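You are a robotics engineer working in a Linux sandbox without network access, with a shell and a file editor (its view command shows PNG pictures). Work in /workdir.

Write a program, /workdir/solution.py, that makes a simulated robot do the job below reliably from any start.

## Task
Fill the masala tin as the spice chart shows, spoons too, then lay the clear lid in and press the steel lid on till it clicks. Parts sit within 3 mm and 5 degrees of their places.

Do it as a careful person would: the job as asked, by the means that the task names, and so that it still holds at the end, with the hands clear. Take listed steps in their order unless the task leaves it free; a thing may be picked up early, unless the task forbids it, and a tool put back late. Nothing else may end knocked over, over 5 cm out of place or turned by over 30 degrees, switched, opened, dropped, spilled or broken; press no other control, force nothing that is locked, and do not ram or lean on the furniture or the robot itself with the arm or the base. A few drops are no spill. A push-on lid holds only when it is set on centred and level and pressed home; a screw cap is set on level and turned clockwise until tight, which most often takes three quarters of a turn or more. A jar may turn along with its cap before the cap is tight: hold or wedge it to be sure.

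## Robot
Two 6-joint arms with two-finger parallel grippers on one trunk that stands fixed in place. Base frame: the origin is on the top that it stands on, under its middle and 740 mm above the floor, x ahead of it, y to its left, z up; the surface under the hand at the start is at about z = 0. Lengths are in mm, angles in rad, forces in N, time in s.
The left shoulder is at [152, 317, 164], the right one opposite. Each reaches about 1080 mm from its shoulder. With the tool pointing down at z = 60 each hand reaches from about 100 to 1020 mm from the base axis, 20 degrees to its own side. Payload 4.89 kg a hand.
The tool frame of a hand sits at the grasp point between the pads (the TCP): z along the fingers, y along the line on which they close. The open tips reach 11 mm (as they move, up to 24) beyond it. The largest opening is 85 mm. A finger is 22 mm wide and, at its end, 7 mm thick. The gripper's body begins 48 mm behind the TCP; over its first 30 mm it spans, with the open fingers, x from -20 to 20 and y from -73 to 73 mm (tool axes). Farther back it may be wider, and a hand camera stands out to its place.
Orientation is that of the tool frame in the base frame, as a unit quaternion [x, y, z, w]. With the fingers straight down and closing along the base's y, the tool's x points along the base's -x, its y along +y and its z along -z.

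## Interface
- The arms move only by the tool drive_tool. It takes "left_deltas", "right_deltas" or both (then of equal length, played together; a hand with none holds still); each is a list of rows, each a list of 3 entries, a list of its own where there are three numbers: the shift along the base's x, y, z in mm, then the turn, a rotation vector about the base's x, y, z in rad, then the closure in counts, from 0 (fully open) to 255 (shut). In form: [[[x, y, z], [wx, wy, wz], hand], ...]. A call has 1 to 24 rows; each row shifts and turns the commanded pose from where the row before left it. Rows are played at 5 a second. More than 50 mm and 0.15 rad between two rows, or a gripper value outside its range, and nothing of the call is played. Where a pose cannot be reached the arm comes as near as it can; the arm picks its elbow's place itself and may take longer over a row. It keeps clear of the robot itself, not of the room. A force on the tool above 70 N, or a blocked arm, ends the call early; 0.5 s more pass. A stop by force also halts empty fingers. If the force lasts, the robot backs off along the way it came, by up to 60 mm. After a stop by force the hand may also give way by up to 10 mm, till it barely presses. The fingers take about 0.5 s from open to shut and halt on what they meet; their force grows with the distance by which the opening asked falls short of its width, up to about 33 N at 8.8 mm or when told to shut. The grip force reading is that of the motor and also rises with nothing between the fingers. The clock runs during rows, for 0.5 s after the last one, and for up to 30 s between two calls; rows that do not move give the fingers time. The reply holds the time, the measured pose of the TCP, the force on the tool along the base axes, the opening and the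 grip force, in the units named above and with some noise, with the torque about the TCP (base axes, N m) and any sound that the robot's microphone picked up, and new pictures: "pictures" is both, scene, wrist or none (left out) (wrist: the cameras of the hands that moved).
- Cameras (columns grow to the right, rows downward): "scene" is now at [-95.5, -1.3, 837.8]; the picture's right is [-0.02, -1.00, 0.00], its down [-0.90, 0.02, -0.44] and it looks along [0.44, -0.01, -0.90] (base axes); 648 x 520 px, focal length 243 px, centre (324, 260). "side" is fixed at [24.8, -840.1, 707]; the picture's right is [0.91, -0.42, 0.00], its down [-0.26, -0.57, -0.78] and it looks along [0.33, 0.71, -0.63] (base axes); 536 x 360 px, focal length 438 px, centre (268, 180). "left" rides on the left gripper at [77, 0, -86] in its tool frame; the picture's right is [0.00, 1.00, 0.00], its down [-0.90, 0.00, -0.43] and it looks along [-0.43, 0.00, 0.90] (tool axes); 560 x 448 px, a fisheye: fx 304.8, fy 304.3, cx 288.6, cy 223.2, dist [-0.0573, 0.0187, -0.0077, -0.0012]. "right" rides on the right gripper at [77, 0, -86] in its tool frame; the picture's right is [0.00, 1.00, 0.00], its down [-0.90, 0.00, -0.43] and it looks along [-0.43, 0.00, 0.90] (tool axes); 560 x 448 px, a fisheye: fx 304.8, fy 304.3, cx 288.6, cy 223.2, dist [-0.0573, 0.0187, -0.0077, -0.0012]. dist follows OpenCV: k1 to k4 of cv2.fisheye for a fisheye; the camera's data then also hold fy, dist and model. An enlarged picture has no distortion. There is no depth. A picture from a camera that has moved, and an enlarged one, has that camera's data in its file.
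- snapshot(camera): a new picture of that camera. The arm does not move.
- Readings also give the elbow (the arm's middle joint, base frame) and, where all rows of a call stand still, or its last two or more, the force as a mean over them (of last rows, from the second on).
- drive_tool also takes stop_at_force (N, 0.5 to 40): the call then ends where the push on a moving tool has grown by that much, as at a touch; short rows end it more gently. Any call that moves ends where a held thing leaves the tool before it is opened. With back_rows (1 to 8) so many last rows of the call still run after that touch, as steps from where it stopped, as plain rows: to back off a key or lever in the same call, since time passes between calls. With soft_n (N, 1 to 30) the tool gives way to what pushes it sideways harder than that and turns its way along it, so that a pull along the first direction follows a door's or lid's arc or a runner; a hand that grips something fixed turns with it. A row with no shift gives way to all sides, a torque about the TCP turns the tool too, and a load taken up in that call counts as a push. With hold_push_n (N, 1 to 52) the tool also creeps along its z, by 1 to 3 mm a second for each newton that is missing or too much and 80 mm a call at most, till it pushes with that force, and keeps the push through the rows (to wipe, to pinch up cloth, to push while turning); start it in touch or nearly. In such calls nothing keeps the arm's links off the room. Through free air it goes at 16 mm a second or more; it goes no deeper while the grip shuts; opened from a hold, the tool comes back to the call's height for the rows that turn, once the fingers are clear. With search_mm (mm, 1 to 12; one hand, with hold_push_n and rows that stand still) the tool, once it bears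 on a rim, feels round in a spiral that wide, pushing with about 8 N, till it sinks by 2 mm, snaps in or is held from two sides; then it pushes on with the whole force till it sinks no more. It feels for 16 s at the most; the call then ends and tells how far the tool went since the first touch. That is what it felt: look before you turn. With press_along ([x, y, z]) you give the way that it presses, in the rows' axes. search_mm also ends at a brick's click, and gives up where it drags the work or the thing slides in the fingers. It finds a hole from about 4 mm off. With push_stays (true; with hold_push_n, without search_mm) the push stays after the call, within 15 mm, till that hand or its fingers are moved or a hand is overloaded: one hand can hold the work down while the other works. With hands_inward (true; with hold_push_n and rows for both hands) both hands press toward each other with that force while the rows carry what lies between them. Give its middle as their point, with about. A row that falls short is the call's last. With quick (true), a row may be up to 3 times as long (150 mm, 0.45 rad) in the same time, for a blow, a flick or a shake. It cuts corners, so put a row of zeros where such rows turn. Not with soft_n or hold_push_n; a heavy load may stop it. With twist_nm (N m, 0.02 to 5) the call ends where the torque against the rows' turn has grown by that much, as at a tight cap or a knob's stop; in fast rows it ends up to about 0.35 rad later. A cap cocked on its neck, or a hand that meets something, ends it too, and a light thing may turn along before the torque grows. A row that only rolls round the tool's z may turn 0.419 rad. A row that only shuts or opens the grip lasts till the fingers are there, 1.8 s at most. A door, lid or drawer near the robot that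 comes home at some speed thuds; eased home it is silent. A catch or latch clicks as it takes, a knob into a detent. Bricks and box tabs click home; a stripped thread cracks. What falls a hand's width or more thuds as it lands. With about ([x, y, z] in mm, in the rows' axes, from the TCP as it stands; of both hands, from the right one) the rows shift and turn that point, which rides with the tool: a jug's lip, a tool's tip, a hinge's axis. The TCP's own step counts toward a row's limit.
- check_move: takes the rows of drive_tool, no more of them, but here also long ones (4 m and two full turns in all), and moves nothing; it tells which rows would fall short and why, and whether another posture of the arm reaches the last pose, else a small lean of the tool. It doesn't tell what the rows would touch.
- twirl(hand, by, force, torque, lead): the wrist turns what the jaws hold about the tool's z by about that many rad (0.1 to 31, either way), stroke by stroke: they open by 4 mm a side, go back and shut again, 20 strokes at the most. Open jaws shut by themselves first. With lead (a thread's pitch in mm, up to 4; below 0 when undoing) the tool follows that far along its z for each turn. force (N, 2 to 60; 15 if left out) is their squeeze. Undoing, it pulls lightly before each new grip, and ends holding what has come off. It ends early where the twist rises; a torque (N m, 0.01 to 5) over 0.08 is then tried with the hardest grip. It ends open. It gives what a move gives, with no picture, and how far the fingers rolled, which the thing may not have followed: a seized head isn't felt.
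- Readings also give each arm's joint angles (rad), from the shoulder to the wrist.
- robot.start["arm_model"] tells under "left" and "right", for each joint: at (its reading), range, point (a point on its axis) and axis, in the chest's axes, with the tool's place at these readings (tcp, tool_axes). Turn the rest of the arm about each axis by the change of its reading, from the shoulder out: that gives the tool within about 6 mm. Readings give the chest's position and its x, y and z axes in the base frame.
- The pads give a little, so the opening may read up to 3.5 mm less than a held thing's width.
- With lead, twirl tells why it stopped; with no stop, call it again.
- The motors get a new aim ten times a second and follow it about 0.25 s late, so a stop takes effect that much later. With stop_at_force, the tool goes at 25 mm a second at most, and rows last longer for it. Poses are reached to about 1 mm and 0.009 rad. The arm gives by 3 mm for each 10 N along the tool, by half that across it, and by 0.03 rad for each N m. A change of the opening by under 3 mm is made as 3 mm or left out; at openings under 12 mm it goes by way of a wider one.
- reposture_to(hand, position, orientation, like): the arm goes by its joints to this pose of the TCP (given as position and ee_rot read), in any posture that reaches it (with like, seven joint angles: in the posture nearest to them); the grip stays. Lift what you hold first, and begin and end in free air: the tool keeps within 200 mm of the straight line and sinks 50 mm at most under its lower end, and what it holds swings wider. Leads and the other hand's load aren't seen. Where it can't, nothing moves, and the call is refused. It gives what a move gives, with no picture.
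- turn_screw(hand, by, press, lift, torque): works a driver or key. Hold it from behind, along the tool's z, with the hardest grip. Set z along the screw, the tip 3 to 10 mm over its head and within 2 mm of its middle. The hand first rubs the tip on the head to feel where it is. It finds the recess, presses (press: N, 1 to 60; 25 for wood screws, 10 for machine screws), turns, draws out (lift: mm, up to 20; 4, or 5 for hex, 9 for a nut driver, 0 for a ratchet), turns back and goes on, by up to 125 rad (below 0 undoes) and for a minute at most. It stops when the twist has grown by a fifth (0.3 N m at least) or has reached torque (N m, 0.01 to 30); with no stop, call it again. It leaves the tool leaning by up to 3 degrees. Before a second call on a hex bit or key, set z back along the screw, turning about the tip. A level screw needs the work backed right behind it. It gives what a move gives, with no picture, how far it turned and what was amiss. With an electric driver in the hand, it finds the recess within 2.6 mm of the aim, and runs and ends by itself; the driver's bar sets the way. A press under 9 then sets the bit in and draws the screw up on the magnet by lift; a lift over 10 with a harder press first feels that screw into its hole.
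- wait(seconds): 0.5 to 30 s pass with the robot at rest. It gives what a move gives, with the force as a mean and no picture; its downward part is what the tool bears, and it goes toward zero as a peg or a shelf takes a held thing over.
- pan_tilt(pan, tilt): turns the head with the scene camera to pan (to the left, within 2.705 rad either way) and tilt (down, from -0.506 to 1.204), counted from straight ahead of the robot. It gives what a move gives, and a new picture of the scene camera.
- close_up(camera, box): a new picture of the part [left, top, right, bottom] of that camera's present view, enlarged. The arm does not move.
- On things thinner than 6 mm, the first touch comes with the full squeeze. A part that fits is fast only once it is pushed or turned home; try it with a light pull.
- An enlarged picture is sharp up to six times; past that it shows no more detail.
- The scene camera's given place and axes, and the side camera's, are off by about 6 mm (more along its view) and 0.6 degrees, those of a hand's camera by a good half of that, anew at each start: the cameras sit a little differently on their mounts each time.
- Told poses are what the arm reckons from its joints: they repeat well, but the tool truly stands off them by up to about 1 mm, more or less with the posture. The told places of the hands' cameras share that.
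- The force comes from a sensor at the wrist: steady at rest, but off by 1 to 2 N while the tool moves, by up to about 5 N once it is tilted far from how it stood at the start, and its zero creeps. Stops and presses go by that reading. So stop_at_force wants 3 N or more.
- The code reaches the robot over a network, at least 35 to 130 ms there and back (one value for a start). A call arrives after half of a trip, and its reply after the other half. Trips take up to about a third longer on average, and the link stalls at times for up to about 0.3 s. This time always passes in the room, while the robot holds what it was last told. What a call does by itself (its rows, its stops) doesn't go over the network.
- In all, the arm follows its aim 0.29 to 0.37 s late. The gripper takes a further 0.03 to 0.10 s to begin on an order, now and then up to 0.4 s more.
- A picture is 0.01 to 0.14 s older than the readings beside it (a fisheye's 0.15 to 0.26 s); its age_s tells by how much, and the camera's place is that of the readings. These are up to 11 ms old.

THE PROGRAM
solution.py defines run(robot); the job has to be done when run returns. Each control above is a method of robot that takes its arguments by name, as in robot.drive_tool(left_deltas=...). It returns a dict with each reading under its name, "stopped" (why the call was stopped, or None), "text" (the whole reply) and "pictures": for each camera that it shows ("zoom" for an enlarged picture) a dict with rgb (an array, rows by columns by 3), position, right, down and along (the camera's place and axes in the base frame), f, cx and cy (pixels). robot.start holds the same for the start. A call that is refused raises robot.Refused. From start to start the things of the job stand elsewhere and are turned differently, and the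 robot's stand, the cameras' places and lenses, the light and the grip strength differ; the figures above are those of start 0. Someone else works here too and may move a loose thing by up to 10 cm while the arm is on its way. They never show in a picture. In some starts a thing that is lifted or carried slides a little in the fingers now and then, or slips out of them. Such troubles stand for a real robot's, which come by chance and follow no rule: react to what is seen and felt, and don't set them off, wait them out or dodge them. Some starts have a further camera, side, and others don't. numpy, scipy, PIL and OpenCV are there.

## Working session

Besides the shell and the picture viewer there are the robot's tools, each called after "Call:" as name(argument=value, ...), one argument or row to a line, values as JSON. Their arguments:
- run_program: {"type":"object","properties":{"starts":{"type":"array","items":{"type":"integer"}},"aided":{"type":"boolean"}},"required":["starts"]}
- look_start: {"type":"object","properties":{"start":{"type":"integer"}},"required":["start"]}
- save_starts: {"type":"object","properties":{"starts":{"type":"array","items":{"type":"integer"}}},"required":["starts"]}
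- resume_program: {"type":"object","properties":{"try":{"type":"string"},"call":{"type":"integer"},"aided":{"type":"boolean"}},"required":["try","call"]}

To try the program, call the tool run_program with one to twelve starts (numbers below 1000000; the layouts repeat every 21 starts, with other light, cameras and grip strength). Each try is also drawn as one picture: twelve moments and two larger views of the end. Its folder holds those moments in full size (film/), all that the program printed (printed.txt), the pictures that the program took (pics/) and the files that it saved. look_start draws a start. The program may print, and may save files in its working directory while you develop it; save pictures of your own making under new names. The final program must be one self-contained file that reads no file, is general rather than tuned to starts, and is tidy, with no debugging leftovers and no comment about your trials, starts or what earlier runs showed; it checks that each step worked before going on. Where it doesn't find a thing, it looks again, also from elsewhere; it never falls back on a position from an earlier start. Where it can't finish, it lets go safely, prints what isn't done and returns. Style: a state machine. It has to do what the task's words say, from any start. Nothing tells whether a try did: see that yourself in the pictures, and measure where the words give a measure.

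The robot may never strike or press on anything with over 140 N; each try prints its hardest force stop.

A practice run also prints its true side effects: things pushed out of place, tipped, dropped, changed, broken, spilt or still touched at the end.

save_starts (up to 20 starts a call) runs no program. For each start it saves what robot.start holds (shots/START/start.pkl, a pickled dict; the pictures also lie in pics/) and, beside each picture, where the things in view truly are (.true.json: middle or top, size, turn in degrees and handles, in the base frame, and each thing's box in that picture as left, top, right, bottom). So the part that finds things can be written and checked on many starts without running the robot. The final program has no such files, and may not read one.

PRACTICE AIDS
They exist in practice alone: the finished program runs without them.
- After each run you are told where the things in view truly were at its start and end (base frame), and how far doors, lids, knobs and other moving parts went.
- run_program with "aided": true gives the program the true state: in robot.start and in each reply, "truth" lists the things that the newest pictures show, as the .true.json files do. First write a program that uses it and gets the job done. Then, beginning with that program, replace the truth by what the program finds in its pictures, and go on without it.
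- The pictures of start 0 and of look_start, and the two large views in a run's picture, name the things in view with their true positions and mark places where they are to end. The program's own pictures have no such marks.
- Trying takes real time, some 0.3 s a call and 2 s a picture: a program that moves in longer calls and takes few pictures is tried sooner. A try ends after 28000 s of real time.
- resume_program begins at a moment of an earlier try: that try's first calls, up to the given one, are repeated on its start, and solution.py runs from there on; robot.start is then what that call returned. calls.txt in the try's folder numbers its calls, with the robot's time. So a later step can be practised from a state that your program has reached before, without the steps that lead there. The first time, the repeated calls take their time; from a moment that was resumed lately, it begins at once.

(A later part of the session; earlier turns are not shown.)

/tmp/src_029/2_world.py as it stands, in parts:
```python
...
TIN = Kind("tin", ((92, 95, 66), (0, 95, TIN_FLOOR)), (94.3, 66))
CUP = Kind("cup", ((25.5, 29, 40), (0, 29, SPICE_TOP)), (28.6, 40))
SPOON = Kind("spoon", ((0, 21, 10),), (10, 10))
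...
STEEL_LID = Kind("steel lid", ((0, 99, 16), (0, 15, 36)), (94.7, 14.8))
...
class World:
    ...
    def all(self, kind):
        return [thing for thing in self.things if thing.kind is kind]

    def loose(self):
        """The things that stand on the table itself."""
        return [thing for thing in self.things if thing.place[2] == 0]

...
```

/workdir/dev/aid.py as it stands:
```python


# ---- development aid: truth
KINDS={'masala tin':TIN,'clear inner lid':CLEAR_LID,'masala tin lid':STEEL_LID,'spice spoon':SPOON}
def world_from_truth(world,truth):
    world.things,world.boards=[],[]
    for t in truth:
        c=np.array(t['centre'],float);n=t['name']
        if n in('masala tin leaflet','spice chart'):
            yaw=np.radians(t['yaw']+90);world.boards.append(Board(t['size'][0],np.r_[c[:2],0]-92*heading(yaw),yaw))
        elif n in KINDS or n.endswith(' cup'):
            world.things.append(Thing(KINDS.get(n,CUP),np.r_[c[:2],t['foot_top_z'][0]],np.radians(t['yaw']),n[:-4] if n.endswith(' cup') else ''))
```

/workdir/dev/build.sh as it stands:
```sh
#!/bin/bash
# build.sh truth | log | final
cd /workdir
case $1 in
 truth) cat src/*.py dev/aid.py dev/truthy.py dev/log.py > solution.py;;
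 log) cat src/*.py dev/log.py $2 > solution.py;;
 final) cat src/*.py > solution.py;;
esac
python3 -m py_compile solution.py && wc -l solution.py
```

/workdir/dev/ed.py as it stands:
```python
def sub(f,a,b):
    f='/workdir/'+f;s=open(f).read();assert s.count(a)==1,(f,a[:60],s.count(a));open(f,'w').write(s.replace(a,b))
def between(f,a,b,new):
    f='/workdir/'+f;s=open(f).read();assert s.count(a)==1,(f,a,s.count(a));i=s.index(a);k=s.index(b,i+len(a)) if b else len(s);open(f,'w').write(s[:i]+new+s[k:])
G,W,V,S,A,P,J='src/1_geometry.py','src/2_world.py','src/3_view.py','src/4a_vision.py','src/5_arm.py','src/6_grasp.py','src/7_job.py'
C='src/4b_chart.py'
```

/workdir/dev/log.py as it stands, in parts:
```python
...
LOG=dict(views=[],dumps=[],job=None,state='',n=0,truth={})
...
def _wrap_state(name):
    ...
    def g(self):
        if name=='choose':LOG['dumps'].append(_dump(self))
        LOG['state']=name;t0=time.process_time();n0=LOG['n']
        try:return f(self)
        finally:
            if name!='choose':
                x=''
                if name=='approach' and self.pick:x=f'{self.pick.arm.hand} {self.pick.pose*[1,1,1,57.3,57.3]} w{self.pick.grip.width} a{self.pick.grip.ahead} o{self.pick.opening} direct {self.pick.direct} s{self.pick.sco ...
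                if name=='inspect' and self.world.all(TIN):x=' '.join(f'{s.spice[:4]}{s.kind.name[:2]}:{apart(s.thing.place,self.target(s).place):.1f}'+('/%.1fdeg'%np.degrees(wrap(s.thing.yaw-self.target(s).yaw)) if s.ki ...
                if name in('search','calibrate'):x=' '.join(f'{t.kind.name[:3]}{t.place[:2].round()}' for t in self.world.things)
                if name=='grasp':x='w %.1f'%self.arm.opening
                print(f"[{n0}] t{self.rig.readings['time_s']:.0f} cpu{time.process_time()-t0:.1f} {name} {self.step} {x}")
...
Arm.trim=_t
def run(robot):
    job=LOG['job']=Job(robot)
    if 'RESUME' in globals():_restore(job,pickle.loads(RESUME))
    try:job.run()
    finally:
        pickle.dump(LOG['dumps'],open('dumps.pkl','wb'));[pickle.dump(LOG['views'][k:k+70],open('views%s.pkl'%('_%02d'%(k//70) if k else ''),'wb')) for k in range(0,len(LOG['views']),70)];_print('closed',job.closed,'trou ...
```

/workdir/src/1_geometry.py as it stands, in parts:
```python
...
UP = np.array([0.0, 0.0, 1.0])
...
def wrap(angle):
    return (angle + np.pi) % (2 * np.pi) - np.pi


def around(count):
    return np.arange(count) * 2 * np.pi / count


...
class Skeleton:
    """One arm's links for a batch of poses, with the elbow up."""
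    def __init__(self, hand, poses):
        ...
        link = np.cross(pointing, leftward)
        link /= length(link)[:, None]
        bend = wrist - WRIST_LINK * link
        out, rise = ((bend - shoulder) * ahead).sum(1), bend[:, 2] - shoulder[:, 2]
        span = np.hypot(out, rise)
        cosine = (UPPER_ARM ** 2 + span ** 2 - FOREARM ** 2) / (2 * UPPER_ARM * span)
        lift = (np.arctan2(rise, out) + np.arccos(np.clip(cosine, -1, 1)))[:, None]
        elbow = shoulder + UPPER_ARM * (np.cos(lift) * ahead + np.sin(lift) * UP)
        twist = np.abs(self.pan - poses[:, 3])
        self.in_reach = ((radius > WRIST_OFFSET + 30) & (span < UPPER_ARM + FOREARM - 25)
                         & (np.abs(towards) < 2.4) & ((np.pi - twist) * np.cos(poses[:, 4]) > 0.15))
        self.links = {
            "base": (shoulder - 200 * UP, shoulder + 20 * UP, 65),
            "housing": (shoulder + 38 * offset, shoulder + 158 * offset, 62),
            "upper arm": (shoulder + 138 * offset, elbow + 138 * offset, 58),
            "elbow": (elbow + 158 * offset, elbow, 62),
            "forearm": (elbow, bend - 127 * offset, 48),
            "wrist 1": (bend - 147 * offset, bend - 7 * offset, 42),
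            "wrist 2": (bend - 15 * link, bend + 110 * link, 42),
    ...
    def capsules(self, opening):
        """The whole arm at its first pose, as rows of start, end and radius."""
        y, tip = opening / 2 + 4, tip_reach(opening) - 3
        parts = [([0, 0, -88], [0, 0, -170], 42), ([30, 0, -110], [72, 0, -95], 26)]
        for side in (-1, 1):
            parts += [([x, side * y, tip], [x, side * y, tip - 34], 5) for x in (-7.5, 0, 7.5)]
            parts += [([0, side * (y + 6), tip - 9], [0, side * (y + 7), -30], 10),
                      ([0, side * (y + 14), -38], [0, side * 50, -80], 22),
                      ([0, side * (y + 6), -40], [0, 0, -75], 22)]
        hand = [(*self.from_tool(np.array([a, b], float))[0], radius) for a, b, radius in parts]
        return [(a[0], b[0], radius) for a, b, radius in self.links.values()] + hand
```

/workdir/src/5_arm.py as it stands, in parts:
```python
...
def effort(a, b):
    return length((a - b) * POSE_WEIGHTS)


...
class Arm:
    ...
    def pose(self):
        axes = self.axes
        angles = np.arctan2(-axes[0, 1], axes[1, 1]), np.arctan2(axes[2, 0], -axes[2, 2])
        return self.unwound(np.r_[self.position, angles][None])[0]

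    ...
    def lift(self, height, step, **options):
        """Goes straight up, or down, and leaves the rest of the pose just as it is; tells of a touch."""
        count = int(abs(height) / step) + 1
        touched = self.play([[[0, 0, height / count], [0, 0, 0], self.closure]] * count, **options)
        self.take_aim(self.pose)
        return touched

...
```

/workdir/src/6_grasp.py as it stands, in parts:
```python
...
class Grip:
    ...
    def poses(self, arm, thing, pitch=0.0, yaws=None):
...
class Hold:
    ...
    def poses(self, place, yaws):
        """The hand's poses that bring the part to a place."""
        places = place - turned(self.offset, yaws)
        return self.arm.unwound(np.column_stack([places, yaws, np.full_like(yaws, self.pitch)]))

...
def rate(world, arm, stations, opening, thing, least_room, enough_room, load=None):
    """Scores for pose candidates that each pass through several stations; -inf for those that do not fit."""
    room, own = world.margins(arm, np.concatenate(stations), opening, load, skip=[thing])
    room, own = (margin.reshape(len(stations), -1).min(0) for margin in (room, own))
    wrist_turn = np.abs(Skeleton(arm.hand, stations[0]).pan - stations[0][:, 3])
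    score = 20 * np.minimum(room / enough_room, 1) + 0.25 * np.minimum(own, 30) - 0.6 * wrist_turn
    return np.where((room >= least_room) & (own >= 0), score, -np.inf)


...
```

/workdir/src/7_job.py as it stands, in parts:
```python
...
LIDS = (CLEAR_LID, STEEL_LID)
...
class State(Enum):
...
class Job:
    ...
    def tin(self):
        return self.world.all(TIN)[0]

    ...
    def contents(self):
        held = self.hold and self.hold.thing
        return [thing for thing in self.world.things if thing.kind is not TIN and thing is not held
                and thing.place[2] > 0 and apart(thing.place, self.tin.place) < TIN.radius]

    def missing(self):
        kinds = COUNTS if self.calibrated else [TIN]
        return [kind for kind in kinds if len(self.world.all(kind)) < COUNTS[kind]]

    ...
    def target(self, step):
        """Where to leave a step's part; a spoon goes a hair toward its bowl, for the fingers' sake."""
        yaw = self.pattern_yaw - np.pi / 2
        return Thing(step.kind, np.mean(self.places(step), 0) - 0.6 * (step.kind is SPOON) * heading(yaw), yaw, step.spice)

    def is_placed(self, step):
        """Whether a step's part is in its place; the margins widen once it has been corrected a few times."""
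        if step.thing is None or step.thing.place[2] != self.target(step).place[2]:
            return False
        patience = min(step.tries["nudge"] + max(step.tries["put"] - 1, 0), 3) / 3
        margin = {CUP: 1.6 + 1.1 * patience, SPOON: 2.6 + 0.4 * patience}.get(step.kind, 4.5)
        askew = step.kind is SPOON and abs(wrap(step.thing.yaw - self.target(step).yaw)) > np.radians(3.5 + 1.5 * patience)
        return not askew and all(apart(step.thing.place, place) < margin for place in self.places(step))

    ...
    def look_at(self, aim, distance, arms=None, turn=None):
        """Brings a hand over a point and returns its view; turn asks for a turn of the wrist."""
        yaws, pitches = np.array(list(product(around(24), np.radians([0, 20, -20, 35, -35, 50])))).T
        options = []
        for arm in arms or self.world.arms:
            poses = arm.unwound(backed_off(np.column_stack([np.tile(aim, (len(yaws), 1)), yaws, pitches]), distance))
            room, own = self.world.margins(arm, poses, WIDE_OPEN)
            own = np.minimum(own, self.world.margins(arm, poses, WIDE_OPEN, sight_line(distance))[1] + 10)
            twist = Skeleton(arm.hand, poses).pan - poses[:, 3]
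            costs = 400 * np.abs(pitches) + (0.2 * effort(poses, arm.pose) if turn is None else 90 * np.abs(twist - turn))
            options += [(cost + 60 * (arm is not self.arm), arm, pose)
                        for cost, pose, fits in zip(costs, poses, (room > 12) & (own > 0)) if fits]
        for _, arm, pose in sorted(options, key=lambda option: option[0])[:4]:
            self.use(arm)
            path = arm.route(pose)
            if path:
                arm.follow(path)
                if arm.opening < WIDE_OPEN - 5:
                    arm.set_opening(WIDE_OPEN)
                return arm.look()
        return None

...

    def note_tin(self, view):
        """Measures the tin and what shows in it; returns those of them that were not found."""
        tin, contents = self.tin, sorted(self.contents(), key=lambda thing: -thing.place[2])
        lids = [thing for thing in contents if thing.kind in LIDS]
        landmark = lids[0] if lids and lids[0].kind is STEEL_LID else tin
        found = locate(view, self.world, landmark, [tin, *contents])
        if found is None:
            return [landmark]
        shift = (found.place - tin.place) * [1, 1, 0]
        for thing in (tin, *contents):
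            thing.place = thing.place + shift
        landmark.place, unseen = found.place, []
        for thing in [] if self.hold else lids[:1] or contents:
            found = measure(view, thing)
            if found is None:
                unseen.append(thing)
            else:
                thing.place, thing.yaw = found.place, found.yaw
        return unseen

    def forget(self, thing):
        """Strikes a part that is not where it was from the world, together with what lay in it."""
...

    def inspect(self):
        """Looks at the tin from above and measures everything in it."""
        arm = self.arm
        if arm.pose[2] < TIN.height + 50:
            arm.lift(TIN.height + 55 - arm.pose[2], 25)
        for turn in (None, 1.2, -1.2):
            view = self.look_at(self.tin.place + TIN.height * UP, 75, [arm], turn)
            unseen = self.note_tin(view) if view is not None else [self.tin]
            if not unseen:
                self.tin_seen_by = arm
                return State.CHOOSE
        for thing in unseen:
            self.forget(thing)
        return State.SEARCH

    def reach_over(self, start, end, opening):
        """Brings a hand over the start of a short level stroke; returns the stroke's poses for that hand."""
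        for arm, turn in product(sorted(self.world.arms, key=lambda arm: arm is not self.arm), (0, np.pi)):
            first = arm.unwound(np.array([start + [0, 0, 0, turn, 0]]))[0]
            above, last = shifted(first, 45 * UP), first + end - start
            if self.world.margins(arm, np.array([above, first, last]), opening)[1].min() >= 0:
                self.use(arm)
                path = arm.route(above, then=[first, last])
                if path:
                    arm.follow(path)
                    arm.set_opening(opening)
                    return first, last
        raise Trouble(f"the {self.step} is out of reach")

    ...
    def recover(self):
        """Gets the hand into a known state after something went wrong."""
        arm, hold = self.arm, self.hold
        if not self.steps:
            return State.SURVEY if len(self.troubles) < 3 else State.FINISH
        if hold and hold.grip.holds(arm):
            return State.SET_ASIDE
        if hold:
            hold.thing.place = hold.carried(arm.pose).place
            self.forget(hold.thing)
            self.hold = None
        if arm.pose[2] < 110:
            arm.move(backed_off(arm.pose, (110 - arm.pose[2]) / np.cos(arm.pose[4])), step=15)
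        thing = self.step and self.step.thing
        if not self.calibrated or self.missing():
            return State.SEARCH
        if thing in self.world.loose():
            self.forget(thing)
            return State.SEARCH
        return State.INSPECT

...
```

```bash
cd /workdir/dev && cat > x.py <<'E'
from ed import *
sub(J,'''        margin = {CUP: 1.6 + 1.1 * patience, SPOON: 2.6 + 0.4 * patience}.get(step.kind, 4.5)
        askew = step.kind is SPOON and abs(wrap(step.thing.yaw - self.target(step).yaw)) > np.radians(3.5 + 1.5 * patience)
''','''        margin = {CUP: 1.6 + 1.1 * patience, SPOON: 1.9 + patience}.get(step.kind, 4.5)
        askew = step.kind is SPOON and abs(wrap(step.thing.yaw - self.target(step).yaw)) > 0.045 + 0.035 * patience
''')
sub(J,'''    def note_tin(self, view):
        """Measures the tin and what shows in it; returns those of them that were not found."""''','''    def note_tin(self, view, weight=1.0):
        """Measures the tin and what shows in it, which counts with this weight; returns what was not found."""''')
sub(J,'''                thing.place, thing.yaw = found.place, found.yaw
        return unseen''','''                thing.place = thing.place + weight * (found.place - thing.place)
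                thing.yaw += weight * wrap(found.yaw - thing.yaw)
        return unseen''')
between(J,'    def inspect(self):','    def reach_over(','''    def inspect(self):
        """Measures everything in the tin from above, and from a second side before it finds fault."""
        arm = self.arm
        if arm.pose[2] < TIN.height + 50:
            arm.lift(TIN.height + 55 - arm.pose[2], 25)
        other_side, looks = np.copysign(1.2, -twist(arm.hand, arm.pose)[0]), 1
        for turn in (None, other_side, -other_side):
            view = self.look_at(self.tin.place + TIN.height * UP, 75, [arm], turn)
            unseen = self.note_tin(view, 1 / looks) if view is not None else [self.tin]
            if not unseen:
                self.tin_seen_by = arm
                if looks > 1 or all(self.is_placed(step) for step in self.steps if step.thing in self.contents()):
                    return State.CHOOSE
                looks += 1
        for thing in unseen if looks == 1 else []:
            self.forget(thing)
        return State.CHOOSE

''')
sub(G,'''        return [(a[0], b[0], radius) for a, b, radius in self.links.values()] + hand
''','''        return [(a[0], b[0], radius) for a, b, radius in self.links.values()] + hand


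def twist(hand, poses):
    """How far the wrist is turned from the middle of its range."""
    return Skeleton(hand, poses).pan - poses[..., 3]
''')
sub(G,'''        twist = np.abs(self.pan - poses[:, 3])
''','''        spare_turn = np.pi - np.abs(self.pan - poses[:, 3])
''')
sub(G,"((np.pi - twist) * np.cos","(spare_turn * np.cos")
sub(J,'''            twist = Skeleton(arm.hand, poses).pan - poses[:, 3]
            costs = 400 * np.abs(pitches) + (0.2 * effort(poses, arm.pose) if turn is None else 90 * np.abs(twist - turn))
''','''            costs = 0.2 * effort(poses, arm.pose) if turn is None else 90 * np.abs(twist(arm.hand, poses) - turn)
            costs += 400 * np.abs(pitches)
''')
sub(P,"np.abs(Skeleton(arm.hand, stations[0]).pan - stations[0][:, 3])","np.abs(twist(arm.hand, stations[0]))")
sub(J,'''        if not self.calibrated or self.missing():
            return State.SEARCH
        if thing in self.world.loose():''','''        if not self.calibrated or TIN in self.missing():
            return State.SEARCH
        if thing in self.world.loose():''')
E
python3 x.py && ./build.sh log && cat > judge.py <<'E'
"""judge.py: reads the 'truly, at the end' lines from stdin"""
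import sys,re,numpy as np
E
```

```text
1972 solution.py
```

```bash
cd /workdir/dev && cat > x.py <<'E'
from ed import *
sub('dev/log.py','def run(robot):','''def _judge(T):
    g=lambda n:[t for t in T if t['name']==n];z=lambda t:complex(*t['centre'][:2])
    try:
        c=z(g('masala tin')[0]);names='chilli coriander mustard turmeric cumin cardamom'.split()
        P=np.array([z(g(n+' cup')[0])-c for n in names]);Q=60.5*np.exp(-1j*around(6));a=np.angle((P*Q.conj()).sum());Q=Q*np.exp(1j*a)
        sp=[(round(float(np.abs(z(t)-c-Q[[0,3]]).min()),1),round(float(np.degrees(wrap(np.radians(t['yaw']+90)-a)))),t['centre'][2]) for t in g('spice spoon')]
        return 'salt %.1f ring %s yaw %.1f spoons %s lids %s tilts %s'%(abs(z(g('salt cup')[0])-c),np.abs(P-Q),np.degrees(a),sp,[(round(abs(z(t)-c),1),t['centre'][2]) for t in g('clear inner lid')+g('masala tin lid')],[(t['name'],t['tilt']) for t in T if t['tilt']>1])
    except IndexError:return 'incomplete truth'
def run(robot):''')
sub('dev/log.py',"    try:job.run()\n","    try:\n        job.run()\n        if robot.start.get('truth'):_print('JUDGE',_judge(robot.pan_tilt(pan=0,tilt=1.15)['truth']))\n")
sub('dev/log.py',"if name=='grasp':","if name=='inspect' and str(self.step)=='clear lid' and 'now' in LOG:x+=' TRUE '+_judge(LOG['now'])\n                if name=='grasp':")
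sub('dev/log.py',"{str(s):dict(s.tries) for s in job.steps if sum(s.tries.values())>2+(s.kind is STEEL_LID)}","' '.join(f\"{s}:{''.join(k[:2]+str(n) for k,n in s.tries.items())}\" for s in job.steps if sum(s.tries.values())>3+2*(s.kind in LIDS) or s.tries['nudge'])")
E
python3 x.py && rm judge.py && ./build.sh log
```

```text
1983 solution.py
```

Call:
run_program(
  starts=[9,0,2,3,5,6,7,8],
  aided=true,
)

```text
start 9: the program ran to its end; ended at 601 s after 441 calls; force stops 0; side effects: none; picture: runs/031_start9/film.png
truly, at the start (base frame, mm): masala tin middle [276.0, 108.0, 33.0], turned -92.0 degrees; salt cup middle [432.0, -108.0, 20.0], turned 103.0 degrees; turmeric cup middle [101.0, 4.0, 20.0], turned 42.0 degrees; mustard cup middle [346.0, 258.0, 20.0], turned -136.0 degrees; coriander cup middle [432.0, 86.0, 20.0], turned -45.0 degrees; chilli cup middle [150.0, 269.0, 20.0], turned -124.0 degrees; cardamom cup middle [255.0, -62.0, 20.0], turned -117.0 degrees; cumin cup middle [420.0, -10.0, 20.0], turned 112.0 degrees; spice spoon middle [427.0, 210.0, 5.0], turned 100.0 degrees; spice spoon middle [434.0, 426.0, 5.0], turned -16.0 degrees; clear inner lid middle [254.0, 419.0, 9.0], turned 93.0 degrees; masala tin lid middle [154.0, -241.0, 18.0], turned 94.0 degrees; masala tin leaflet middle [642.0, 368.0, 133.0], turned -89.0 degrees; spice chart middle [596.0, -30.0, 133.0], turned -97.0 degrees
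truly, at the end (base frame, mm): masala tin middle [276.0, 109.0, 33.0], turned -92.0 degrees; salt cup middle [275.0, 109.0, 24.0], turned 124.0 degrees; turmeric cup middle [216.0, 110.0, 24.0], turned 16.0 degrees; mustard cup middle [244.0, 57.0, 24.0], turned -107.0 degrees; coriander cup middle [305.0, 55.0, 24.0], turned -53.0 degrees; chilli cup middle [337.0, 106.0, 24.0], turned -32.0 degrees; cardamom cup middle [308.0, 160.0, 24.0], turned -123.0 degrees; cumin cup middle [246.0, 163.0, 24.0], turned 71.0 degrees; spice spoon middle [337.0, 108.0, 33.0], turned -92.0 degrees; spice spoon middle [216.0, 111.0, 33.0], turned -92.0 degrees; clear inner lid middle [275.0, 110.0, 53.0], turned 43.0 degrees; masala tin lid middle [276.0, 109.0, 72.0], turned 106.0 degrees; masala tin leaflet middle [642.0, 368.0, 133.0], turned -89.0 degrees
JUDGE salt 1.0 ring [1.3 0.8 0.6 0.9 1.5 0.5] yaw -1.7 spoons [(1.0, 0, 33.0), (0.5, 0, 33.0)] lids [(1.4, 53.0), (0.0, 72.0)] tilts []
closed True troubles [] tries cardamom cup:ap1pu1nu1 turmeric spoon:ap1pu1nu1

start 0: the program ran to its end; ended at 550 s after 392 calls; force stops 0; side effects: none; picture: runs/031_start0/film.png
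truly, at the start (base frame, mm): masala tin middle [300.0, 27.0, 33.0], turned -90.0 degrees; salt cup middle [454.0, -195.0, 20.0], turned -123.0 degrees; turmeric cup middle [288.0, -204.0, 20.0], turned -134.0 degrees; mustard cup middle [506.0, 125.0, 20.0], turned -104.0 degrees; coriander cup middle [128.0, 239.0, 20.0], turned -9.0 degrees; chilli cup middle [145.0, 83.0, 20.0], turned -47.0 degrees; cardamom cup middle [319.0, 175.0, 20.0], turned 91.0 degrees; cumin cup middle [451.0, -62.0, 20.0], turned -159.0 degrees; spice spoon middle [203.0, -96.0, 5.0], turned -8.0 degrees; spice spoon middle [301.0, 473.0, 5.0], turned -162.0 degrees; clear inner lid middle [331.0, 313.0, 9.0], turned -179.0 degrees; masala tin lid middle [338.0, -436.0, 18.0], turned 4.0 degrees; spice chart middle [625.0, -144.0, 133.0], turned -83.0 degrees; masala tin leaflet middle [662.0, 247.0, 133.0], turned -90.0 degrees
truly, at the end (base frame, mm): masala tin middle [298.0, 28.0, 33.0], turned -90.0 degrees; salt cup middle [299.0, 28.0, 24.0], turned -88.0 degrees; turmeric cup middle [238.0, 27.0, 24.0], turned -166.0 degrees; mustard cup middle [268.0, -25.0, 24.0], turned 164.0 degrees; coriander cup middle [328.0, -24.0, 24.0], turned -26.0 degrees; chilli cup middle [359.0, 27.0, 24.0], turned -11.0 degrees; cardamom cup middle [329.0, 79.0, 24.0], turned -1.0 degrees; cumin cup middle [268.0, 80.0, 24.0], turned 96.0 degrees; spice spoon middle [359.0, 26.0, 33.0], turned -90.0 degrees; spice spoon middle [237.0, 28.0, 33.0], turned -90.0 degrees; clear inner lid middle [297.0, 28.0, 53.0], turned 134.0 degrees; masala tin lid middle [298.0, 28.0, 72.0], turned 83.0 degrees
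JUDGE salt 1.0 ring [1.  0.5 0.8 1.2 0.5 1.5] yaw -0.1 spoons [(1.9, 0, 33.0), (0.5, 0, 33.0)] lids [(1.0, 53.0), (0.0, 72.0)] tilts []
closed True troubles [] tries

start 2: the program ran to its end; ended at 626 s after 455 calls; force stops 0; side effects: none; picture: runs/031_start2/film.png
truly, at the start (base frame, mm): masala tin middle [293.0, 140.0, 33.0], turned -101.0 degrees; salt cup middle [298.0, -62.0, 20.0], turned -100.0 degrees; turmeric cup middle [429.0, -82.0, 20.0], turned 62.0 degrees; mustard cup middle [465.0, 570.0, 20.0], turned -35.0 degrees; coriander cup middle [109.0, 280.0, 20.0], turned -41.0 degrees; chilli cup middle [553.0, 457.0, 20.0], turned 115.0 degrees; cardamom cup middle [428.0, 36.0, 20.0], turned -141.0 degrees; cumin cup middle [192.0, -31.0, 20.0], turned -10.0 degrees; spice spoon middle [477.0, 200.0, 5.0], turned 28.0 degrees; spice spoon middle [352.0, 588.0, 5.0], turned 171.0 degrees; clear inner lid middle [329.0, 421.0, 9.0], turned -109.0 degrees; masala tin lid middle [176.0, -214.0, 18.0], turned 147.0 degrees; spice chart middle [570.0, -189.0, 133.0], turned -99.0 degrees; masala tin leaflet middle [695.0, 326.0, 133.0], turned -104.0 degrees
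truly, at the end (base frame, mm): masala tin middle [294.0, 141.0, 33.0], turned -101.0 degrees; salt cup middle [294.0, 141.0, 24.0], turned -85.0 degrees; turmeric cup middle [235.0, 154.0, 24.0], turned -171.0 degrees; mustard cup middle [254.0, 96.0, 24.0], turned -34.0 degrees; coriander cup middle [313.0, 83.0, 24.0], turned -38.0 degrees; chilli cup middle [353.0, 129.0, 24.0], turned 99.0 degrees; cardamom cup middle [334.0, 186.0, 24.0], turned -83.0 degrees; cumin cup middle [275.0, 198.0, 24.0], turned -39.0 degrees; spice spoon middle [354.0, 129.0, 33.0], turned -101.0 degrees; spice spoon middle [235.0, 153.0, 33.0], turned -102.0 degrees; clear inner lid middle [294.0, 141.0, 53.0], turned -168.0 degrees; masala tin lid middle [294.0, 141.0, 72.0], turned 168.0 degrees
JUDGE salt 0.0 ring [0.4 0.5 0.3 0.7 0.5 0.3] yaw -11.8 spoons [(0.8, 1, 33.0), (0.4, 0, 33.0)] lids [(0.0, 53.0), (0.0, 72.0)] tilts []
closed True troubles [] tries turmeric cup:ap1pu1nu1 chilli cup:ap1pu1nu1 cardamom cup:ap1pu1nu1

start 3: the program ran to its end; ended at 519 s after 388 calls; force stops 0; side effects: none; picture: runs/031_start3/film.png
truly, at the start (base frame, mm): masala tin middle [331.0, 136.0, 33.0], turned 171.0 degrees; salt cup middle [368.0, -52.0, 20.0], turned -60.0 degrees; turmeric cup middle [136.0, 87.0, 20.0], turned 75.0 degrees; mustard cup middle [513.0, 319.0, 20.0], turned 83.0 degrees; coriander cup middle [180.0, 245.0, 20.0], turned 160.0 degrees; chilli cup middle [298.0, 338.0, 20.0], turned -19.0 degrees; cardamom cup middle [251.0, -29.0, 20.0], turned -134.0 degrees; cumin cup middle [114.0, 3.0, 20.0], turned -112.0 degrees; spice spoon middle [528.0, 449.0, 5.0], turned 25.0 degrees; spice spoon middle [440.0, 314.0,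 5.0], turned -160.0 degrees; clear inner lid middle [330.0, 583.0, 9.0], turned 9.0 degrees; masala tin lid middle [141.0, -189.0, 18.0], turned 172.0 degrees; spice chart middle [592.0, -114.0, 133.0], turned -110.0 degrees; masala tin leaflet middle [683.0, 342.0, 133.0], turned -103.0 degrees
truly, at the end (base frame, mm): masala tin middle [332.0, 137.0, 33.0], turned 171.0 degrees; salt cup middle [332.0, 138.0, 24.0], turned -42.0 degrees; turmeric cup middle [272.0, 148.0, 24.0], turned 122.0 degrees; mustard cup middle [291.0, 91.0, 24.0], turned 122.0 degrees; coriander cup middle [351.0, 79.0, 24.0], turned 136.0 degrees; chilli cup middle [391.0, 125.0, 24.0], turned -29.0 degrees; cardamom cup middle [371.0, 183.0, 24.0], turned -149.0 degrees; cumin cup middle [311.0, 194.0, 24.0], turned -63.0 degrees; spice spoon middle [272.0, 150.0, 33.0], turned -101.0 degrees; spice spoon middle [392.0, 124.0, 33.0], turned -101.0 degrees; clear inner lid middle [332.0, 137.0, 53.0], turned -74.0 degrees; masala tin lid middle [332.0, 137.0, 72.0], turned -175.0 degrees
JUDGE salt 1.0 ring [0.7 1.1 1.4 0.8 1.2 0.7] yaw -10.9 spoons [(1.6, 0, 33.0), (1.6, 0, 33.0)] lids [(0.0, 53.0), (0.0, 72.0)] tilts []
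closed True troubles [] tries cardamom cup:ap1pu1nu1

start 5: the program ran to its end; ended at 552 s after 433 calls; force stops 0; side effects: none; picture: runs/031_start5/film.png
truly, at the start (base frame, mm): masala tin middle [290.0, -43.0, 33.0], turned -86.0 degrees; salt cup middle [157.0, -217.0, 20.0], turned -146.0 degrees; turmeric cup middle [483.0, -339.0, 20.0], turned 112.0 degrees; mustard cup middle [95.0, -77.0, 20.0], turned 0.0 degrees; coriander cup middle [278.0, 169.0, 20.0], turned 123.0 degrees; chilli cup middle [481.0, 276.0, 20.0], turned -88.0 degrees; cardamom cup middle [373.0, -224.0, 20.0], turned -79.0 degrees; cumin cup middle [486.0, -172.0, 20.0], turned 144.0 degrees; spice spoon middle [442.0, -40.0, 5.0], turned 99.0 degrees; spice spoon middle [450.0, 213.0, 5.0], turned -5.0 degrees; clear inner lid middle [290.0, 345.0, 9.0], turned 65.0 degrees; masala tin lid middle [296.0, -487.0, 18.0], turned -7.0 degrees; masala tin leaflet middle [640.0, 213.0, 133.0], turned -89.0 degrees; spice chart middle [650.0, -177.0, 133.0], turned -91.0 degrees
truly, at the end (base frame, mm): masala tin middle [291.0, -43.0, 33.0], turned -86.0 degrees; salt cup middle [290.0, -42.0, 24.0], turned -127.0 degrees; turmeric cup middle [230.0, -43.0, 24.0], turned 103.0 degrees; mustard cup middle [260.0, -95.0, 24.0], turned -2.0 degrees; coriander cup middle [321.0, -95.0, 24.0], turned 103.0 degrees; chilli cup middle [351.0, -43.0, 24.0], turned 107.0 degrees; cardamom cup middle [320.0, 10.0, 24.0], turned -51.0 degrees; cumin cup middle [260.0, 10.0, 24.0], turned 53.0 degrees; spice spoon middle [351.0, -42.0, 33.0], turned -90.0 degrees; spice spoon middle [229.0, -42.0, 33.0], turned -90.0 degrees; clear inner lid middle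 [290.0, -44.0, 53.0], turned -76.0 degrees; masala tin lid middle [291.0, -43.0, 72.0], turned 82.0 degrees
JUDGE salt 1.4 ring [0.5 0.5 1.  0.5 0.9 1.2] yaw 0.1 spoons [(1.0, 0, 33.0), (1.9, 0, 33.0)] lids [(1.4, 53.0), (0.0, 72.0)] tilts []
closed True troubles [] tries salt cup:ap3pu1 cardamom cup:ap1pu1nu1 chilli spoon:ap2pu2 clear lid:ap4pu2

start 6: the program ran to its end; ended at 522 s after 379 calls; force stops 0; side effects: none; picture: runs/031_start6/film.png
truly, at the start (base frame, mm): masala tin middle [331.0, -83.0, 33.0], turned -83.0 degrees; salt cup middle [544.0, -323.0, 20.0], turned 146.0 degrees; turmeric cup middle [173.0, -221.0, 20.0], turned -150.0 degrees; mustard cup middle [513.0, 75.0, 20.0], turned -97.0 degrees; coriander cup middle [499.0, -58.0, 20.0], turned -69.0 degrees; chilli cup middle [283.0, 96.0, 20.0], turned -71.0 degrees; cardamom cup middle [395.0, -272.0, 20.0], turned 29.0 degrees; cumin cup middle [509.0, -178.0, 20.0], turned -173.0 degrees; spice spoon middle [390.0, 257.0, 5.0], turned -92.0 degrees; spice spoon middle [380.0, 67.0, 5.0], turned -85.0 degrees; clear inner lid middle [255.0, 258.0, 9.0], turned -88.0 degrees; masala tin lid middle [369.0, -473.0, 18.0], turned 20.0 degrees; masala tin leaflet middle [650.0, 195.0, 133.0], turned -82.0 degrees; spice chart middle [721.0, -186.0, 133.0], turned -81.0 degrees
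truly, at the end (base frame, mm): masala tin middle [331.0, -83.0, 33.0], turned -83.0 degrees; salt cup middle [332.0, -83.0, 24.0], turned -179.0 degrees; turmeric cup middle [272.0, -92.0, 24.0], turned 169.0 degrees; mustard cup middle [309.0, -139.0, 24.0], turned -180.0 degrees; coriander cup middle [368.0, -130.0, 24.0], turned -134.0 degrees; chilli cup middle [392.0, -74.0, 24.0], turned -12.0 degrees; cardamom cup middle [354.0, -26.0, 24.0], turned 76.0 degrees; cumin cup middle [294.0, -35.0, 24.0], turned 108.0 degrees; spice spoon middle [271.0, -91.0, 33.0], turned -82.0 degrees; spice spoon middle [392.0, -74.0, 33.0], turned -82.0 degrees; clear inner lid middle [332.0, -84.0, 53.0], turned -125.0 degrees; masala tin lid middle [331.0, -83.0, 72.0], turned 89.0 degrees
JUDGE salt 1.0 ring [1.2 0.7 0.5 0.9 0.7 1. ] yaw 8.2 spoons [(0.7, 0, 33.0), (1.2, 0, 33.0)] lids [(1.4, 53.0), (0.0, 72.0)] tilts []
closed True troubles [] tries cardamom cup:ap1pu1nu1

start 7: the program ran to its end; ended at 1286 s after 959 calls; force stops 0; side effects: none; picture: runs/031_start7/film.png
truly, at the start (base frame, mm): masala tin middle [299.0, 49.0, 33.0], turned -95.0 degrees; salt cup middle [401.0, -116.0, 20.0], turned 27.0 degrees; turmeric cup middle [130.0, -31.0, 20.0], turned -118.0 degrees; mustard cup middle [441.0, 328.0, 20.0], turned 73.0 degrees; coriander cup middle [345.0, 292.0, 20.0], turned 177.0 degrees; chilli cup middle [490.0, 4.0, 20.0], turned -156.0 degrees; cardamom cup middle [203.0, 281.0, 20.0], turned -121.0 degrees; cumin cup middle [442.0, -280.0, 20.0], turned 46.0 degrees; spice spoon middle [446.0, 88.0, 5.0], turned -114.0 degrees; spice spoon middle [428.0, 429.0, 5.0], turned -91.0 degrees; clear inner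 lid middle [261.0, 479.0, 9.0], turned -119.0 degrees; masala tin lid middle [193.0, -239.0, 18.0], turned 21.0 degrees; spice chart middle [639.0, -151.0, 133.0], turned -95.0 degrees; masala tin leaflet middle [660.0, 272.0, 133.0], turned -96.0 degrees
truly, at the end (base frame, mm): masala tin middle [330.0, -119.0, 41.0], turned -110.0 degrees; salt cup middle [329.0, -118.0, 43.0], turned 20.0 degrees; turmeric cup middle [287.0, -72.0, 32.0], turned 44.0 degrees; mustard cup middle [270.0, -134.0, 36.0], turned 142.0 degrees; coriander cup middle [318.0, -177.0, 36.0], turned 108.0 degrees; chilli cup middle [381.0, -154.0, 31.0], turned 168.0 degrees; cardamom cup middle [387.0, -96.0, 27.0], turned -121.0 degrees; cumin cup middle [343.0, -58.0, 28.0], turned 125.0 degrees; spice spoon middle [389.0, -154.0, 39.0], turned -108.0 degrees; spice spoon middle [428.0, 429.0, 5.0], turned -91.0 degrees; clear inner lid middle [261.0, 479.0, 9.0], turned -119.0 degrees; masala tin lid middle [191.0, -245.0, 18.0], turned 19.0 degrees
JUDGE salt 1.4 ring [7.8 1.3 4.8 7.1 1.9 4. ] yaw -41.7 spoons [(14.7, 24, 39.0), (527.6, 41, 5.0)] lids [(602.0, 9.0), (187.6, 18.0)] tilts [('masala tin', 5), ('salt cup', 42), ('turmeric cup', 5), ('mustard cup', 5), ('coriander cup', 5), ('chilli cup', 5), ('cardamom cup', 5), ('cumin cup', 5), ('spice spoon', 5)]
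closed False troubles ['the spoon is out of reach', 'the spoon is out of reach', 'the fingers did not close on the spoon', 'the right arm fell short of its aim', 'the spoon is out of reach'] tries salt cup:ap2pu1nu8 mustard cup:ap5pu2nu1 turmeric cup:ap1pu1nu1 cardamom cup:ap2pu1nu1 turmeric spoon:ap13

start 8: the program ran to its end; ended at 572 s after 418 calls; force stops 0; side effects: none; picture: runs/031_start8/film.png
truly, at the start (base frame, mm): masala tin middle [266.0, 82.0, 33.0], turned -105.0 degrees; salt cup middle [385.0, -144.0, 20.0], turned 12.0 degrees; turmeric cup middle [103.0, 158.0, 20.0], turned -51.0 degrees; mustard cup middle [404.0, 278.0, 20.0], turned -102.0 degrees; coriander cup middle [442.0, 159.0, 20.0], turned 14.0 degrees; chilli cup middle [131.0, 291.0, 20.0], turned -55.0 degrees; cardamom cup middle [442.0, 38.0, 20.0], turned -109.0 degrees; cumin cup middle [293.0, -82.0, 20.0], turned 179.0 degrees; spice spoon middle [433.0, -35.0, 5.0], turned -47.0 degrees; spice spoon middle [510.0, 403.0, 5.0], turned -122.0 degrees; clear inner lid middle [362.0, 490.0, 9.0], turned -61.0 degrees; masala tin lid middle [46.0, -204.0, 18.0], turned -10.0 degrees; spice chart middle [567.0, -133.0, 133.0], turned -102.0 degrees; masala tin leaflet middle [678.0, 250.0, 133.0], turned -106.0 degrees
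truly, at the end (base frame, mm): masala tin middle [268.0, 82.0, 33.0], turned -105.0 degrees; salt cup middle [267.0, 82.0, 24.0], turned 44.0 degrees; turmeric cup middle [209.0, 96.0, 24.0], turned -30.0 degrees; mustard cup middle [225.0, 38.0, 24.0], turned -83.0 degrees; coriander cup middle [284.0, 25.0, 24.0], turned -27.0 degrees; chilli cup middle [327.0, 68.0, 24.0], turned -77.0 degrees; cardamom cup middle [309.0, 128.0, 24.0], turned -53.0 degrees; cumin cup middle [250.0, 141.0, 24.0], turned -143.0 degrees; spice spoon middle [327.0, 69.0, 33.0], turned -104.0 degrees; spice spoon middle [209.0, 96.0, 33.0], turned -104.0 degrees; clear inner lid middle [268.0, 82.0, 53.0], turned -139.0 degrees; masala tin lid middle [268.0, 82.0, 72.0], turned 14.0 degrees
JUDGE salt 1.0 ring [0.1 1.7 1.5 0.1 1.2 2.1] yaw -13.3 spoons [(1.0, -1, 33.0), (0.1, -1, 33.0)] lids [(0.0, 53.0), (0.0, 72.0)] tilts []
closed True troubles ['stopped in row 8 (left hand): the held thing left the tool; the comman'] tries chilli cup:ap2pu1nu1 cardamom cup:ap2pu2
```

```bash
cd /workdir; grep -v "trim\|^\[.* grasp \|^\[.* put " runs/031_start7/log.txt | cut -c1-175 | sed -n 8,125p
```

```text
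[30] t66 cpu8.3 calibrate None tin[299.  48.] cup[ 401. -116.] cup[347. 291.] spo[445.  86.] cup[130. -28.] cup[203. 282.] cup[489.   2.]
[47] t107 cpu4.2 search None tin[299.  48.] cup[ 402. -116.] cup[347. 293.] spo[447.  88.] cup[134. -31.] cup[204. 280.] cup[491.   4.] ste[ 191. -239.] spo[17. 28.] cup[441. 
[75] t110 cpu0.3 approach salt cup right [ 402.3 -115.7   44.4   24.     0. ] w58 a0.0 o85.0 direct True s46
[78] t114 cpu0.2 inspect salt cup 
[81] t117 cpu0.4 approach salt cup right [ 400.6 -116.6   44.4   24.     0. ] w58 a0.0 o85.0 direct True s46
   lower short -0.2 above [0.1 0.4] xy err [0.2 0.5] F [ 0.2 -1.4  1.4]
[97] t139 cpu0.2 inspect salt cup saltcu:0.7
[102] t147 cpu0.4 approach mustard cup left [442.2 328.   44.4   6.    0. ] w58 a0.0 o85.0 direct True s46
   lower short 0.1 above [ 0.  -0.4] xy err [ 0.2 -0.9] F [0.2 0.9 1.4]
[121] t172 cpu0.2 inspect mustard cup saltcu:0.9 mustcu:0.3
[126] t182 cpu0.3 approach turmeric cup right [131.  -30.9  44.4 138.    0. ] w58 a0.0 o85.0 direct True s38
   lower short 0.0 above [ 0.4 -0. ] xy err [0.6 0.4] F [ 0.6 -0.8  1. ]
[145] t207 cpu0.2 inspect turmeric cup saltcu:1.5 mustcu:1.3 turmcu:0.3
[150] t215 cpu0.3 approach coriander cup left [344.9 292.2  44.4   0.    0. ] w58 a0.0 o85.0 direct True s43
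   lower short 0.2 above [-0.5  0.6] xy err [0.  0.1] F [1.1 1.  0.6]
[168] t238 cpu0.2 inspect coriander cup saltcu:1.6 mustcu:0.5 turmcu:0.8 coricu:0.4
[173] t247 cpu0.3 approach chilli cup right [489.8   3.   44.4  33.    0. ] w58 a0.0 o85.0 direct True s36
   lower short -0.2 above [-0.6  0.1] xy err [-0.2  0.7] F [ 0.5 -0.8  0.8]
[192] t270 cpu0.2 inspect chilli cup saltcu:1.0 mustcu:1.4 turmcu:0.5 coricu:0.4 chilcu:0.6
[197] t274 cpu0.3 approach cumin cup right [ 441.8 -279.9   44.4   -0.     0. ] w58 a0.0 o85.0 direct True s38
   lower short 0.1 above [0.3 0.1] xy err [0.1 0.1] F [ 0.5 -0.4  0.8]
[213] t298 cpu0.2 inspect cumin cup saltcu:1.1 mustcu:1.4 turmcu:0.5 coricu:0.3 chilcu:0.8 cumicu:0.8
[218] t309 cpu3.6 approach cardamom cup left [204.  279.2  43.  -57.   15. ] w58 a0.0 o85.0 direct False s23
   lower short -0.1 above [-0.7 -0.2] xy err [-0.5  0.1] F [0.  0.3 0.1]
[230] t323 cpu0.1 set_aside cardamom cup 
[235] t328 cpu0.6 approach cardamom cup left [ 239.9  232.8   51.  -129.     0. ] w5.5 a0.0 o26 direct True s37
   lower short 1.1 above [-0.   0.6] xy err [0.4 0.3] F [-0.1  0.2  0. ]
[251] t354 cpu0.4 inspect cardamom cup saltcu:1.4 mustcu:0.5 turmcu:0.9 coricu:0.4 chilcu:0.5 cumicu:0.8 cardcu:0.8
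[259] t361 cpu0.2 approach chilli spoon left [ 442.2   78.7   28.5 -113.2    0. ] w8 a0.0 o30 direct True s10
   lower short 0.2 above [ 0.3 -0.2] xy err [ 0.5 -0.4] F [0.3 0.  0.4]
[275] t385 cpu0.5 inspect chilli spoon saltcu:1.3 mustcu:0.5 turmcu:0.9 coricu:0.6 chilcu:0.6 cumicu:1.0 cardcu:0.8 chilsp:0.5/-0.1deg
[283] t385 cpu4.1 approach turmeric spoon 
approach: the spoon is out of reach
   forget spoon [17.5 28.2  0. ]
[283] t385 cpu0.0 recover turmeric spoon 
[283] t394 cpu2.0 search turmeric spoon tin[300.  49.] cup[300.  50.] cup[328.  -6.] spo[361.  45.] cup[240.  52.] cup[334.  99.] cup[361.  45.] ste[ 194. -238.] cup[266.  -2.
[289] t394 cpu4.1 approach turmeric spoon 
approach: the spoon is out of reach
   forget spoon [ 16. -34.   0.]
[289] t394 cpu0.0 recover turmeric spoon 
[289] t420 cpu4.3 search turmeric spoon tin[300.  49.] cup[300.  50.] cup[328.  -6.] spo[361.  45.] cup[240.  52.] cup[334.  99.] cup[361.  45.] ste[ 194. -237.] cup[266.  -2.
   locate spoon [249.4  17.6  28. ] -> [243.4  20.2  28. ] view 74
[305] t429 cpu3.9 approach turmeric spoon left [257.7  22.3  56.5  29.3   0. ] w8 a0.0 o12.0 direct True s-0
[309] t438 cpu0.5 inspect turmeric spoon saltcu:1.3 mustcu:0.4 turmcu:0.9 coricu:0.5 chilcu:0.6 cumicu:0.8 cardcu:0.7 chilsp:0.5/-0.0deg turmsp:33.3/118.8deg
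[317] t444 cpu0.1 approach turmeric spoon left [252.6  24.4  56.5  23.1   0. ] w8 a0.0 o30 direct True s13
   no hold 10.5 13.3
grasp: the fingers did not close on the spoon
[327] t457 cpu0.0 recover turmeric spoon 
[328] t471 cpu0.7 inspect turmeric spoon saltcu:1.1 mustcu:2.4 turmcu:3.0 coricu:0.4 chilcu:0.5 cumicu:0.9 cardcu:0.9 chilsp:0.5/-0.4deg turmsp:33.8/110.0deg
[339] t482 cpu0.1 nudge_cup mustard cup 
[347] t494 cpu0.5 inspect mustard cup saltcu:1.3 mustcu:1.0 turmcu:3.0 coricu:0.6 chilcu:0.5 cumicu:0.8 cardcu:0.8 chilsp:0.5/0.2deg turmsp:32.9/118.8deg
[356] t503 cpu0.1 nudge_cup turmeric cup 
[364] t512 cpu0.5 inspect turmeric cup saltcu:1.2 mustcu:0.9 turmcu:0.6 coricu:0.5 chilcu:0.5 cumicu:0.7 cardcu:0.9 chilsp:0.5/-0.3deg turmsp:33.8/118.1deg
[372] t529 cpu3.9 approach turmeric spoon right [250.9  22.9  56.5  33.9   0. ] w8 a0.0 o12.0 direct False s-1
   locate spoon [241.6  19.9  28. ] -> [249.6  24.1  28. ] view 91
[382] t544 cpu3.5 approach turmeric spoon left [ 243.1   20.1   55.7 -172.3   38. ] w8 a0.0 o12.0 direct False s-10
[389] t557 cpu0.5 inspect turmeric spoon saltcu:1.1 mustcu:1.1 turmcu:0.7 coricu:0.6 chilcu:0.5 cumicu:0.6 cardcu:1.1 chilsp:0.6/-0.1deg turmsp:33.5/119.2deg
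   locate spoon [243.1  19.3  28. ] -> None view 94
[398] t569 cpu3.8 approach turmeric spoon right [254.7  24.9  56.   25.7  15. ] w8 a0.0 o12.0 direct False s-4
[404] t577 cpu0.5 inspect turmeric spoon saltcu:0.8 mustcu:0.5 turmcu:0.2 coricu:0.7 chilcu:0.8 cumicu:0.2 cardcu:1.9 chilsp:0.9/-0.8deg turmsp:32.4/117.9deg
[412] t588 cpu0.1 nudge_cup cardamom cup 
[420] t596 cpu0.5 inspect cardamom cup saltcu:1.1 mustcu:1.2 turmcu:0.0 coricu:0.7 chilcu:0.9 cumicu:0.3 cardcu:0.7 chilsp:0.9/-1.0deg turmsp:33.0/117.9deg
   locate spoon [240.8  20.1  28. ] -> [238.4  22.4  28. ] view 100
[428] t608 cpu3.3 approach turmeric spoon left [252.5  25.4  56.   24.4  15. ] w8 a0.0 o12.0 direct False s-4
   locate spoon [238.4  22.4  28. ] -> None view 101
[434] t613 cpu1.9 approach turmeric spoon left [229.4  25.5  56.5 -18.9   0. ] w8 a0.0 o12.0 direct False s0
[438] t622 cpu0.4 inspect turmeric spoon saltcu:1.2 mustcu:1.0 turmcu:0.6 coricu:0.7 chilcu:0.7 cumicu:0.9 cardcu:0.8 chilsp:0.5/-0.1deg turmsp:35.9/125.8deg
   locate spoon [241.3  16.6  28. ] -> [243.4  21.8  28. ] view 104
[446] t635 cpu2.2 approach turmeric spoon right [232.7  14.4  54.   81.    0. ] w20 a0.0 o66 direct False s-5
[459] t649 cpu0.1 set_aside turmeric spoon 
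set_aside: the right arm fell short of its aim
[461] t649 cpu0.0 recover turmeric spoon 
   lower short 24.3 above [0.5 2. ] xy err [0.8 1.9] F [-0.8 -1.5  1.9]
[461] t653 cpu0.0 set_aside turmeric spoon 
   locate spoon [160.8 -48.2   0. ] -> None view 107
   forget spoon [160.8 -48.2   0. ]
[466] t657 cpu0.3 approach turmeric spoon right [168.  -42.   28.5  40.8   0. ] w8 a0.0 o30 direct True s28
[470] t660 cpu1.0 search turmeric spoon tin[300.  48.] cup[300.  50.] cup[327.  -6.] spo[361.  45.] cup[240.  52.] cup[333. 100.] cup[361.  45.] ste[ 191. -239.] cup[267.  -3.
[474] t660 cpu4.4 approach turmeric spoon 
approach: the spoon is out of reach
   forget spoon [34. -5.  0.]
[474] t660 cpu0.0 recover turmeric spoon 
[474] t667 cpu1.1 search turmeric spoon tin[300.  48.] cup[300.  50.] cup[327.  -6.] spo[361.  45.] cup[240.  52.] cup[333. 100.] cup[361.  45.] ste[ 190. -238.] cup[267.  -3.
[477] t673 cpu1.6 approach turmeric spoon right [226.5 -25.   30.   33.    0. ] w20 a0.0 o66 direct False s3
grasp: the fingers met something on the way to the spoon
[483] t678 cpu0.0 recover turmeric spoon 
   locate tin [299.7  48.4   0. ] -> [271.2 -68.8   0. ] view 111
   forget spoon [331.7 -74.5  28. ]
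   forget mustard cup [ 238.3 -118.6    4. ]
[484] t690 cpu0.8 inspect turmeric spoon saltcu:6.7 turmcu:3.1 coricu:12.8 chilcu:7.0 cumicu:1.7 cardcu:2.4 turmsp:32.8/56.6deg
[495] t692 cpu1.1 search turmeric spoon tin[271. -67.] cup[272. -74.] cup[ 311. -119.] cup[209. -61.] cup[302. -17.] cup[335. -65.] ste[ 190. -244.] cup[245. -12.] cle[261. 47
[498] t708 cpu0.1 nudge_cup salt cup 
[507] t720 cpu0.5 inspect salt cup saltcu:1.1 mustcu:107.2 turmcu:3.8 coricu:12.4 chilcu:6.7 cumicu:114.8 cardcu:2.8 chilsp:82.8/-13.9deg turmsp:29.8/146.9deg
[516] t730 cpu5.4 approach mustard cup right [231.9  11.1  55.   27.    0. ] w5.5 a0.0 o26 direct False s15
   no hold 8.4 33.1
grasp: the fingers did not close on the mustard cup
[525] t742 cpu0.0 recover mustard cup 
   locate tin [271.5 -67.9   0. ] -> [276.6 -68.6   0. ] view 120
[526] t754 cpu0.8 inspect mustard cup saltcu:0.8 mustcu:103.3 turmcu:2.8 coricu:17.1 chilcu:10.7 cumicu:116.8 cardcu:5.9 chilsp:73.6/72.4deg turmsp:30.1/67.6deg
[537] t763 cpu0.5 approach mustard cup left [231.    8.9  55.   30.    0. ] w5.5 a0.0 o26 direct True s20
   no hold 8.4 33.1
grasp: the fingers did not close on the mustard cup
[548] t775 cpu0.0 recover mustard cup 
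   locate tin [277.  -66.3   0. ] -> [279.4 -68.8   0. ] view 125
[549] t789 cpu0.9 inspect mustard cup saltcu:1.8 mustcu:103.3 turmcu:3.0 coricu:17.9 chilcu:13.0 cumicu:115.8 cardcu:8.4 chilsp:78.5/-97.5deg turmsp:35.1/55.2deg
[560] t799 cpu0.5 approach mustard cup right [223.1   1.4  55.   51.    0. ] w5.5 a0.0 o26 direct True s19
   no hold 8.0 33.0
put: the mustard cup has slipped out
   no hold 8.0 33.0
   forget mustard cup [243.6 -15.8  16.3]
[571] t811 cpu0.0 recover mustard cup 
   locate tin [279.8 -68.3   0. ] -> [ 332.6 -123.7    0. ] view 131
   locate tin [ 332.6 -123.7    0. ] -> [ 324.4 -116.9    0. ] view 132
   locate tin [ 324.4 -116.9    0. ] -> [ 329.9 -116.8    0. ] view 133
   forget turmeric cup [ 267.  -114.8    4. ]
   forget spoon [281.5 -87.7   4. ]
[572] t822 cpu0.8 inspect mustard cup saltcu:4.0 coricu:29.4 chilcu:26.2 cumicu:114.7 cardcu:20.5 chilsp:76.2/83.4deg
[583] t824 cpu1.0 search mustard cup tin[ 330. -117.] cup[ 334. -117.] cup[ 382. -156.] cup[345. -57.] cup[390. -94.] ste[ 190. -244.] cle[261. 479.] cup[ 321. -176.] spo[ 327
```

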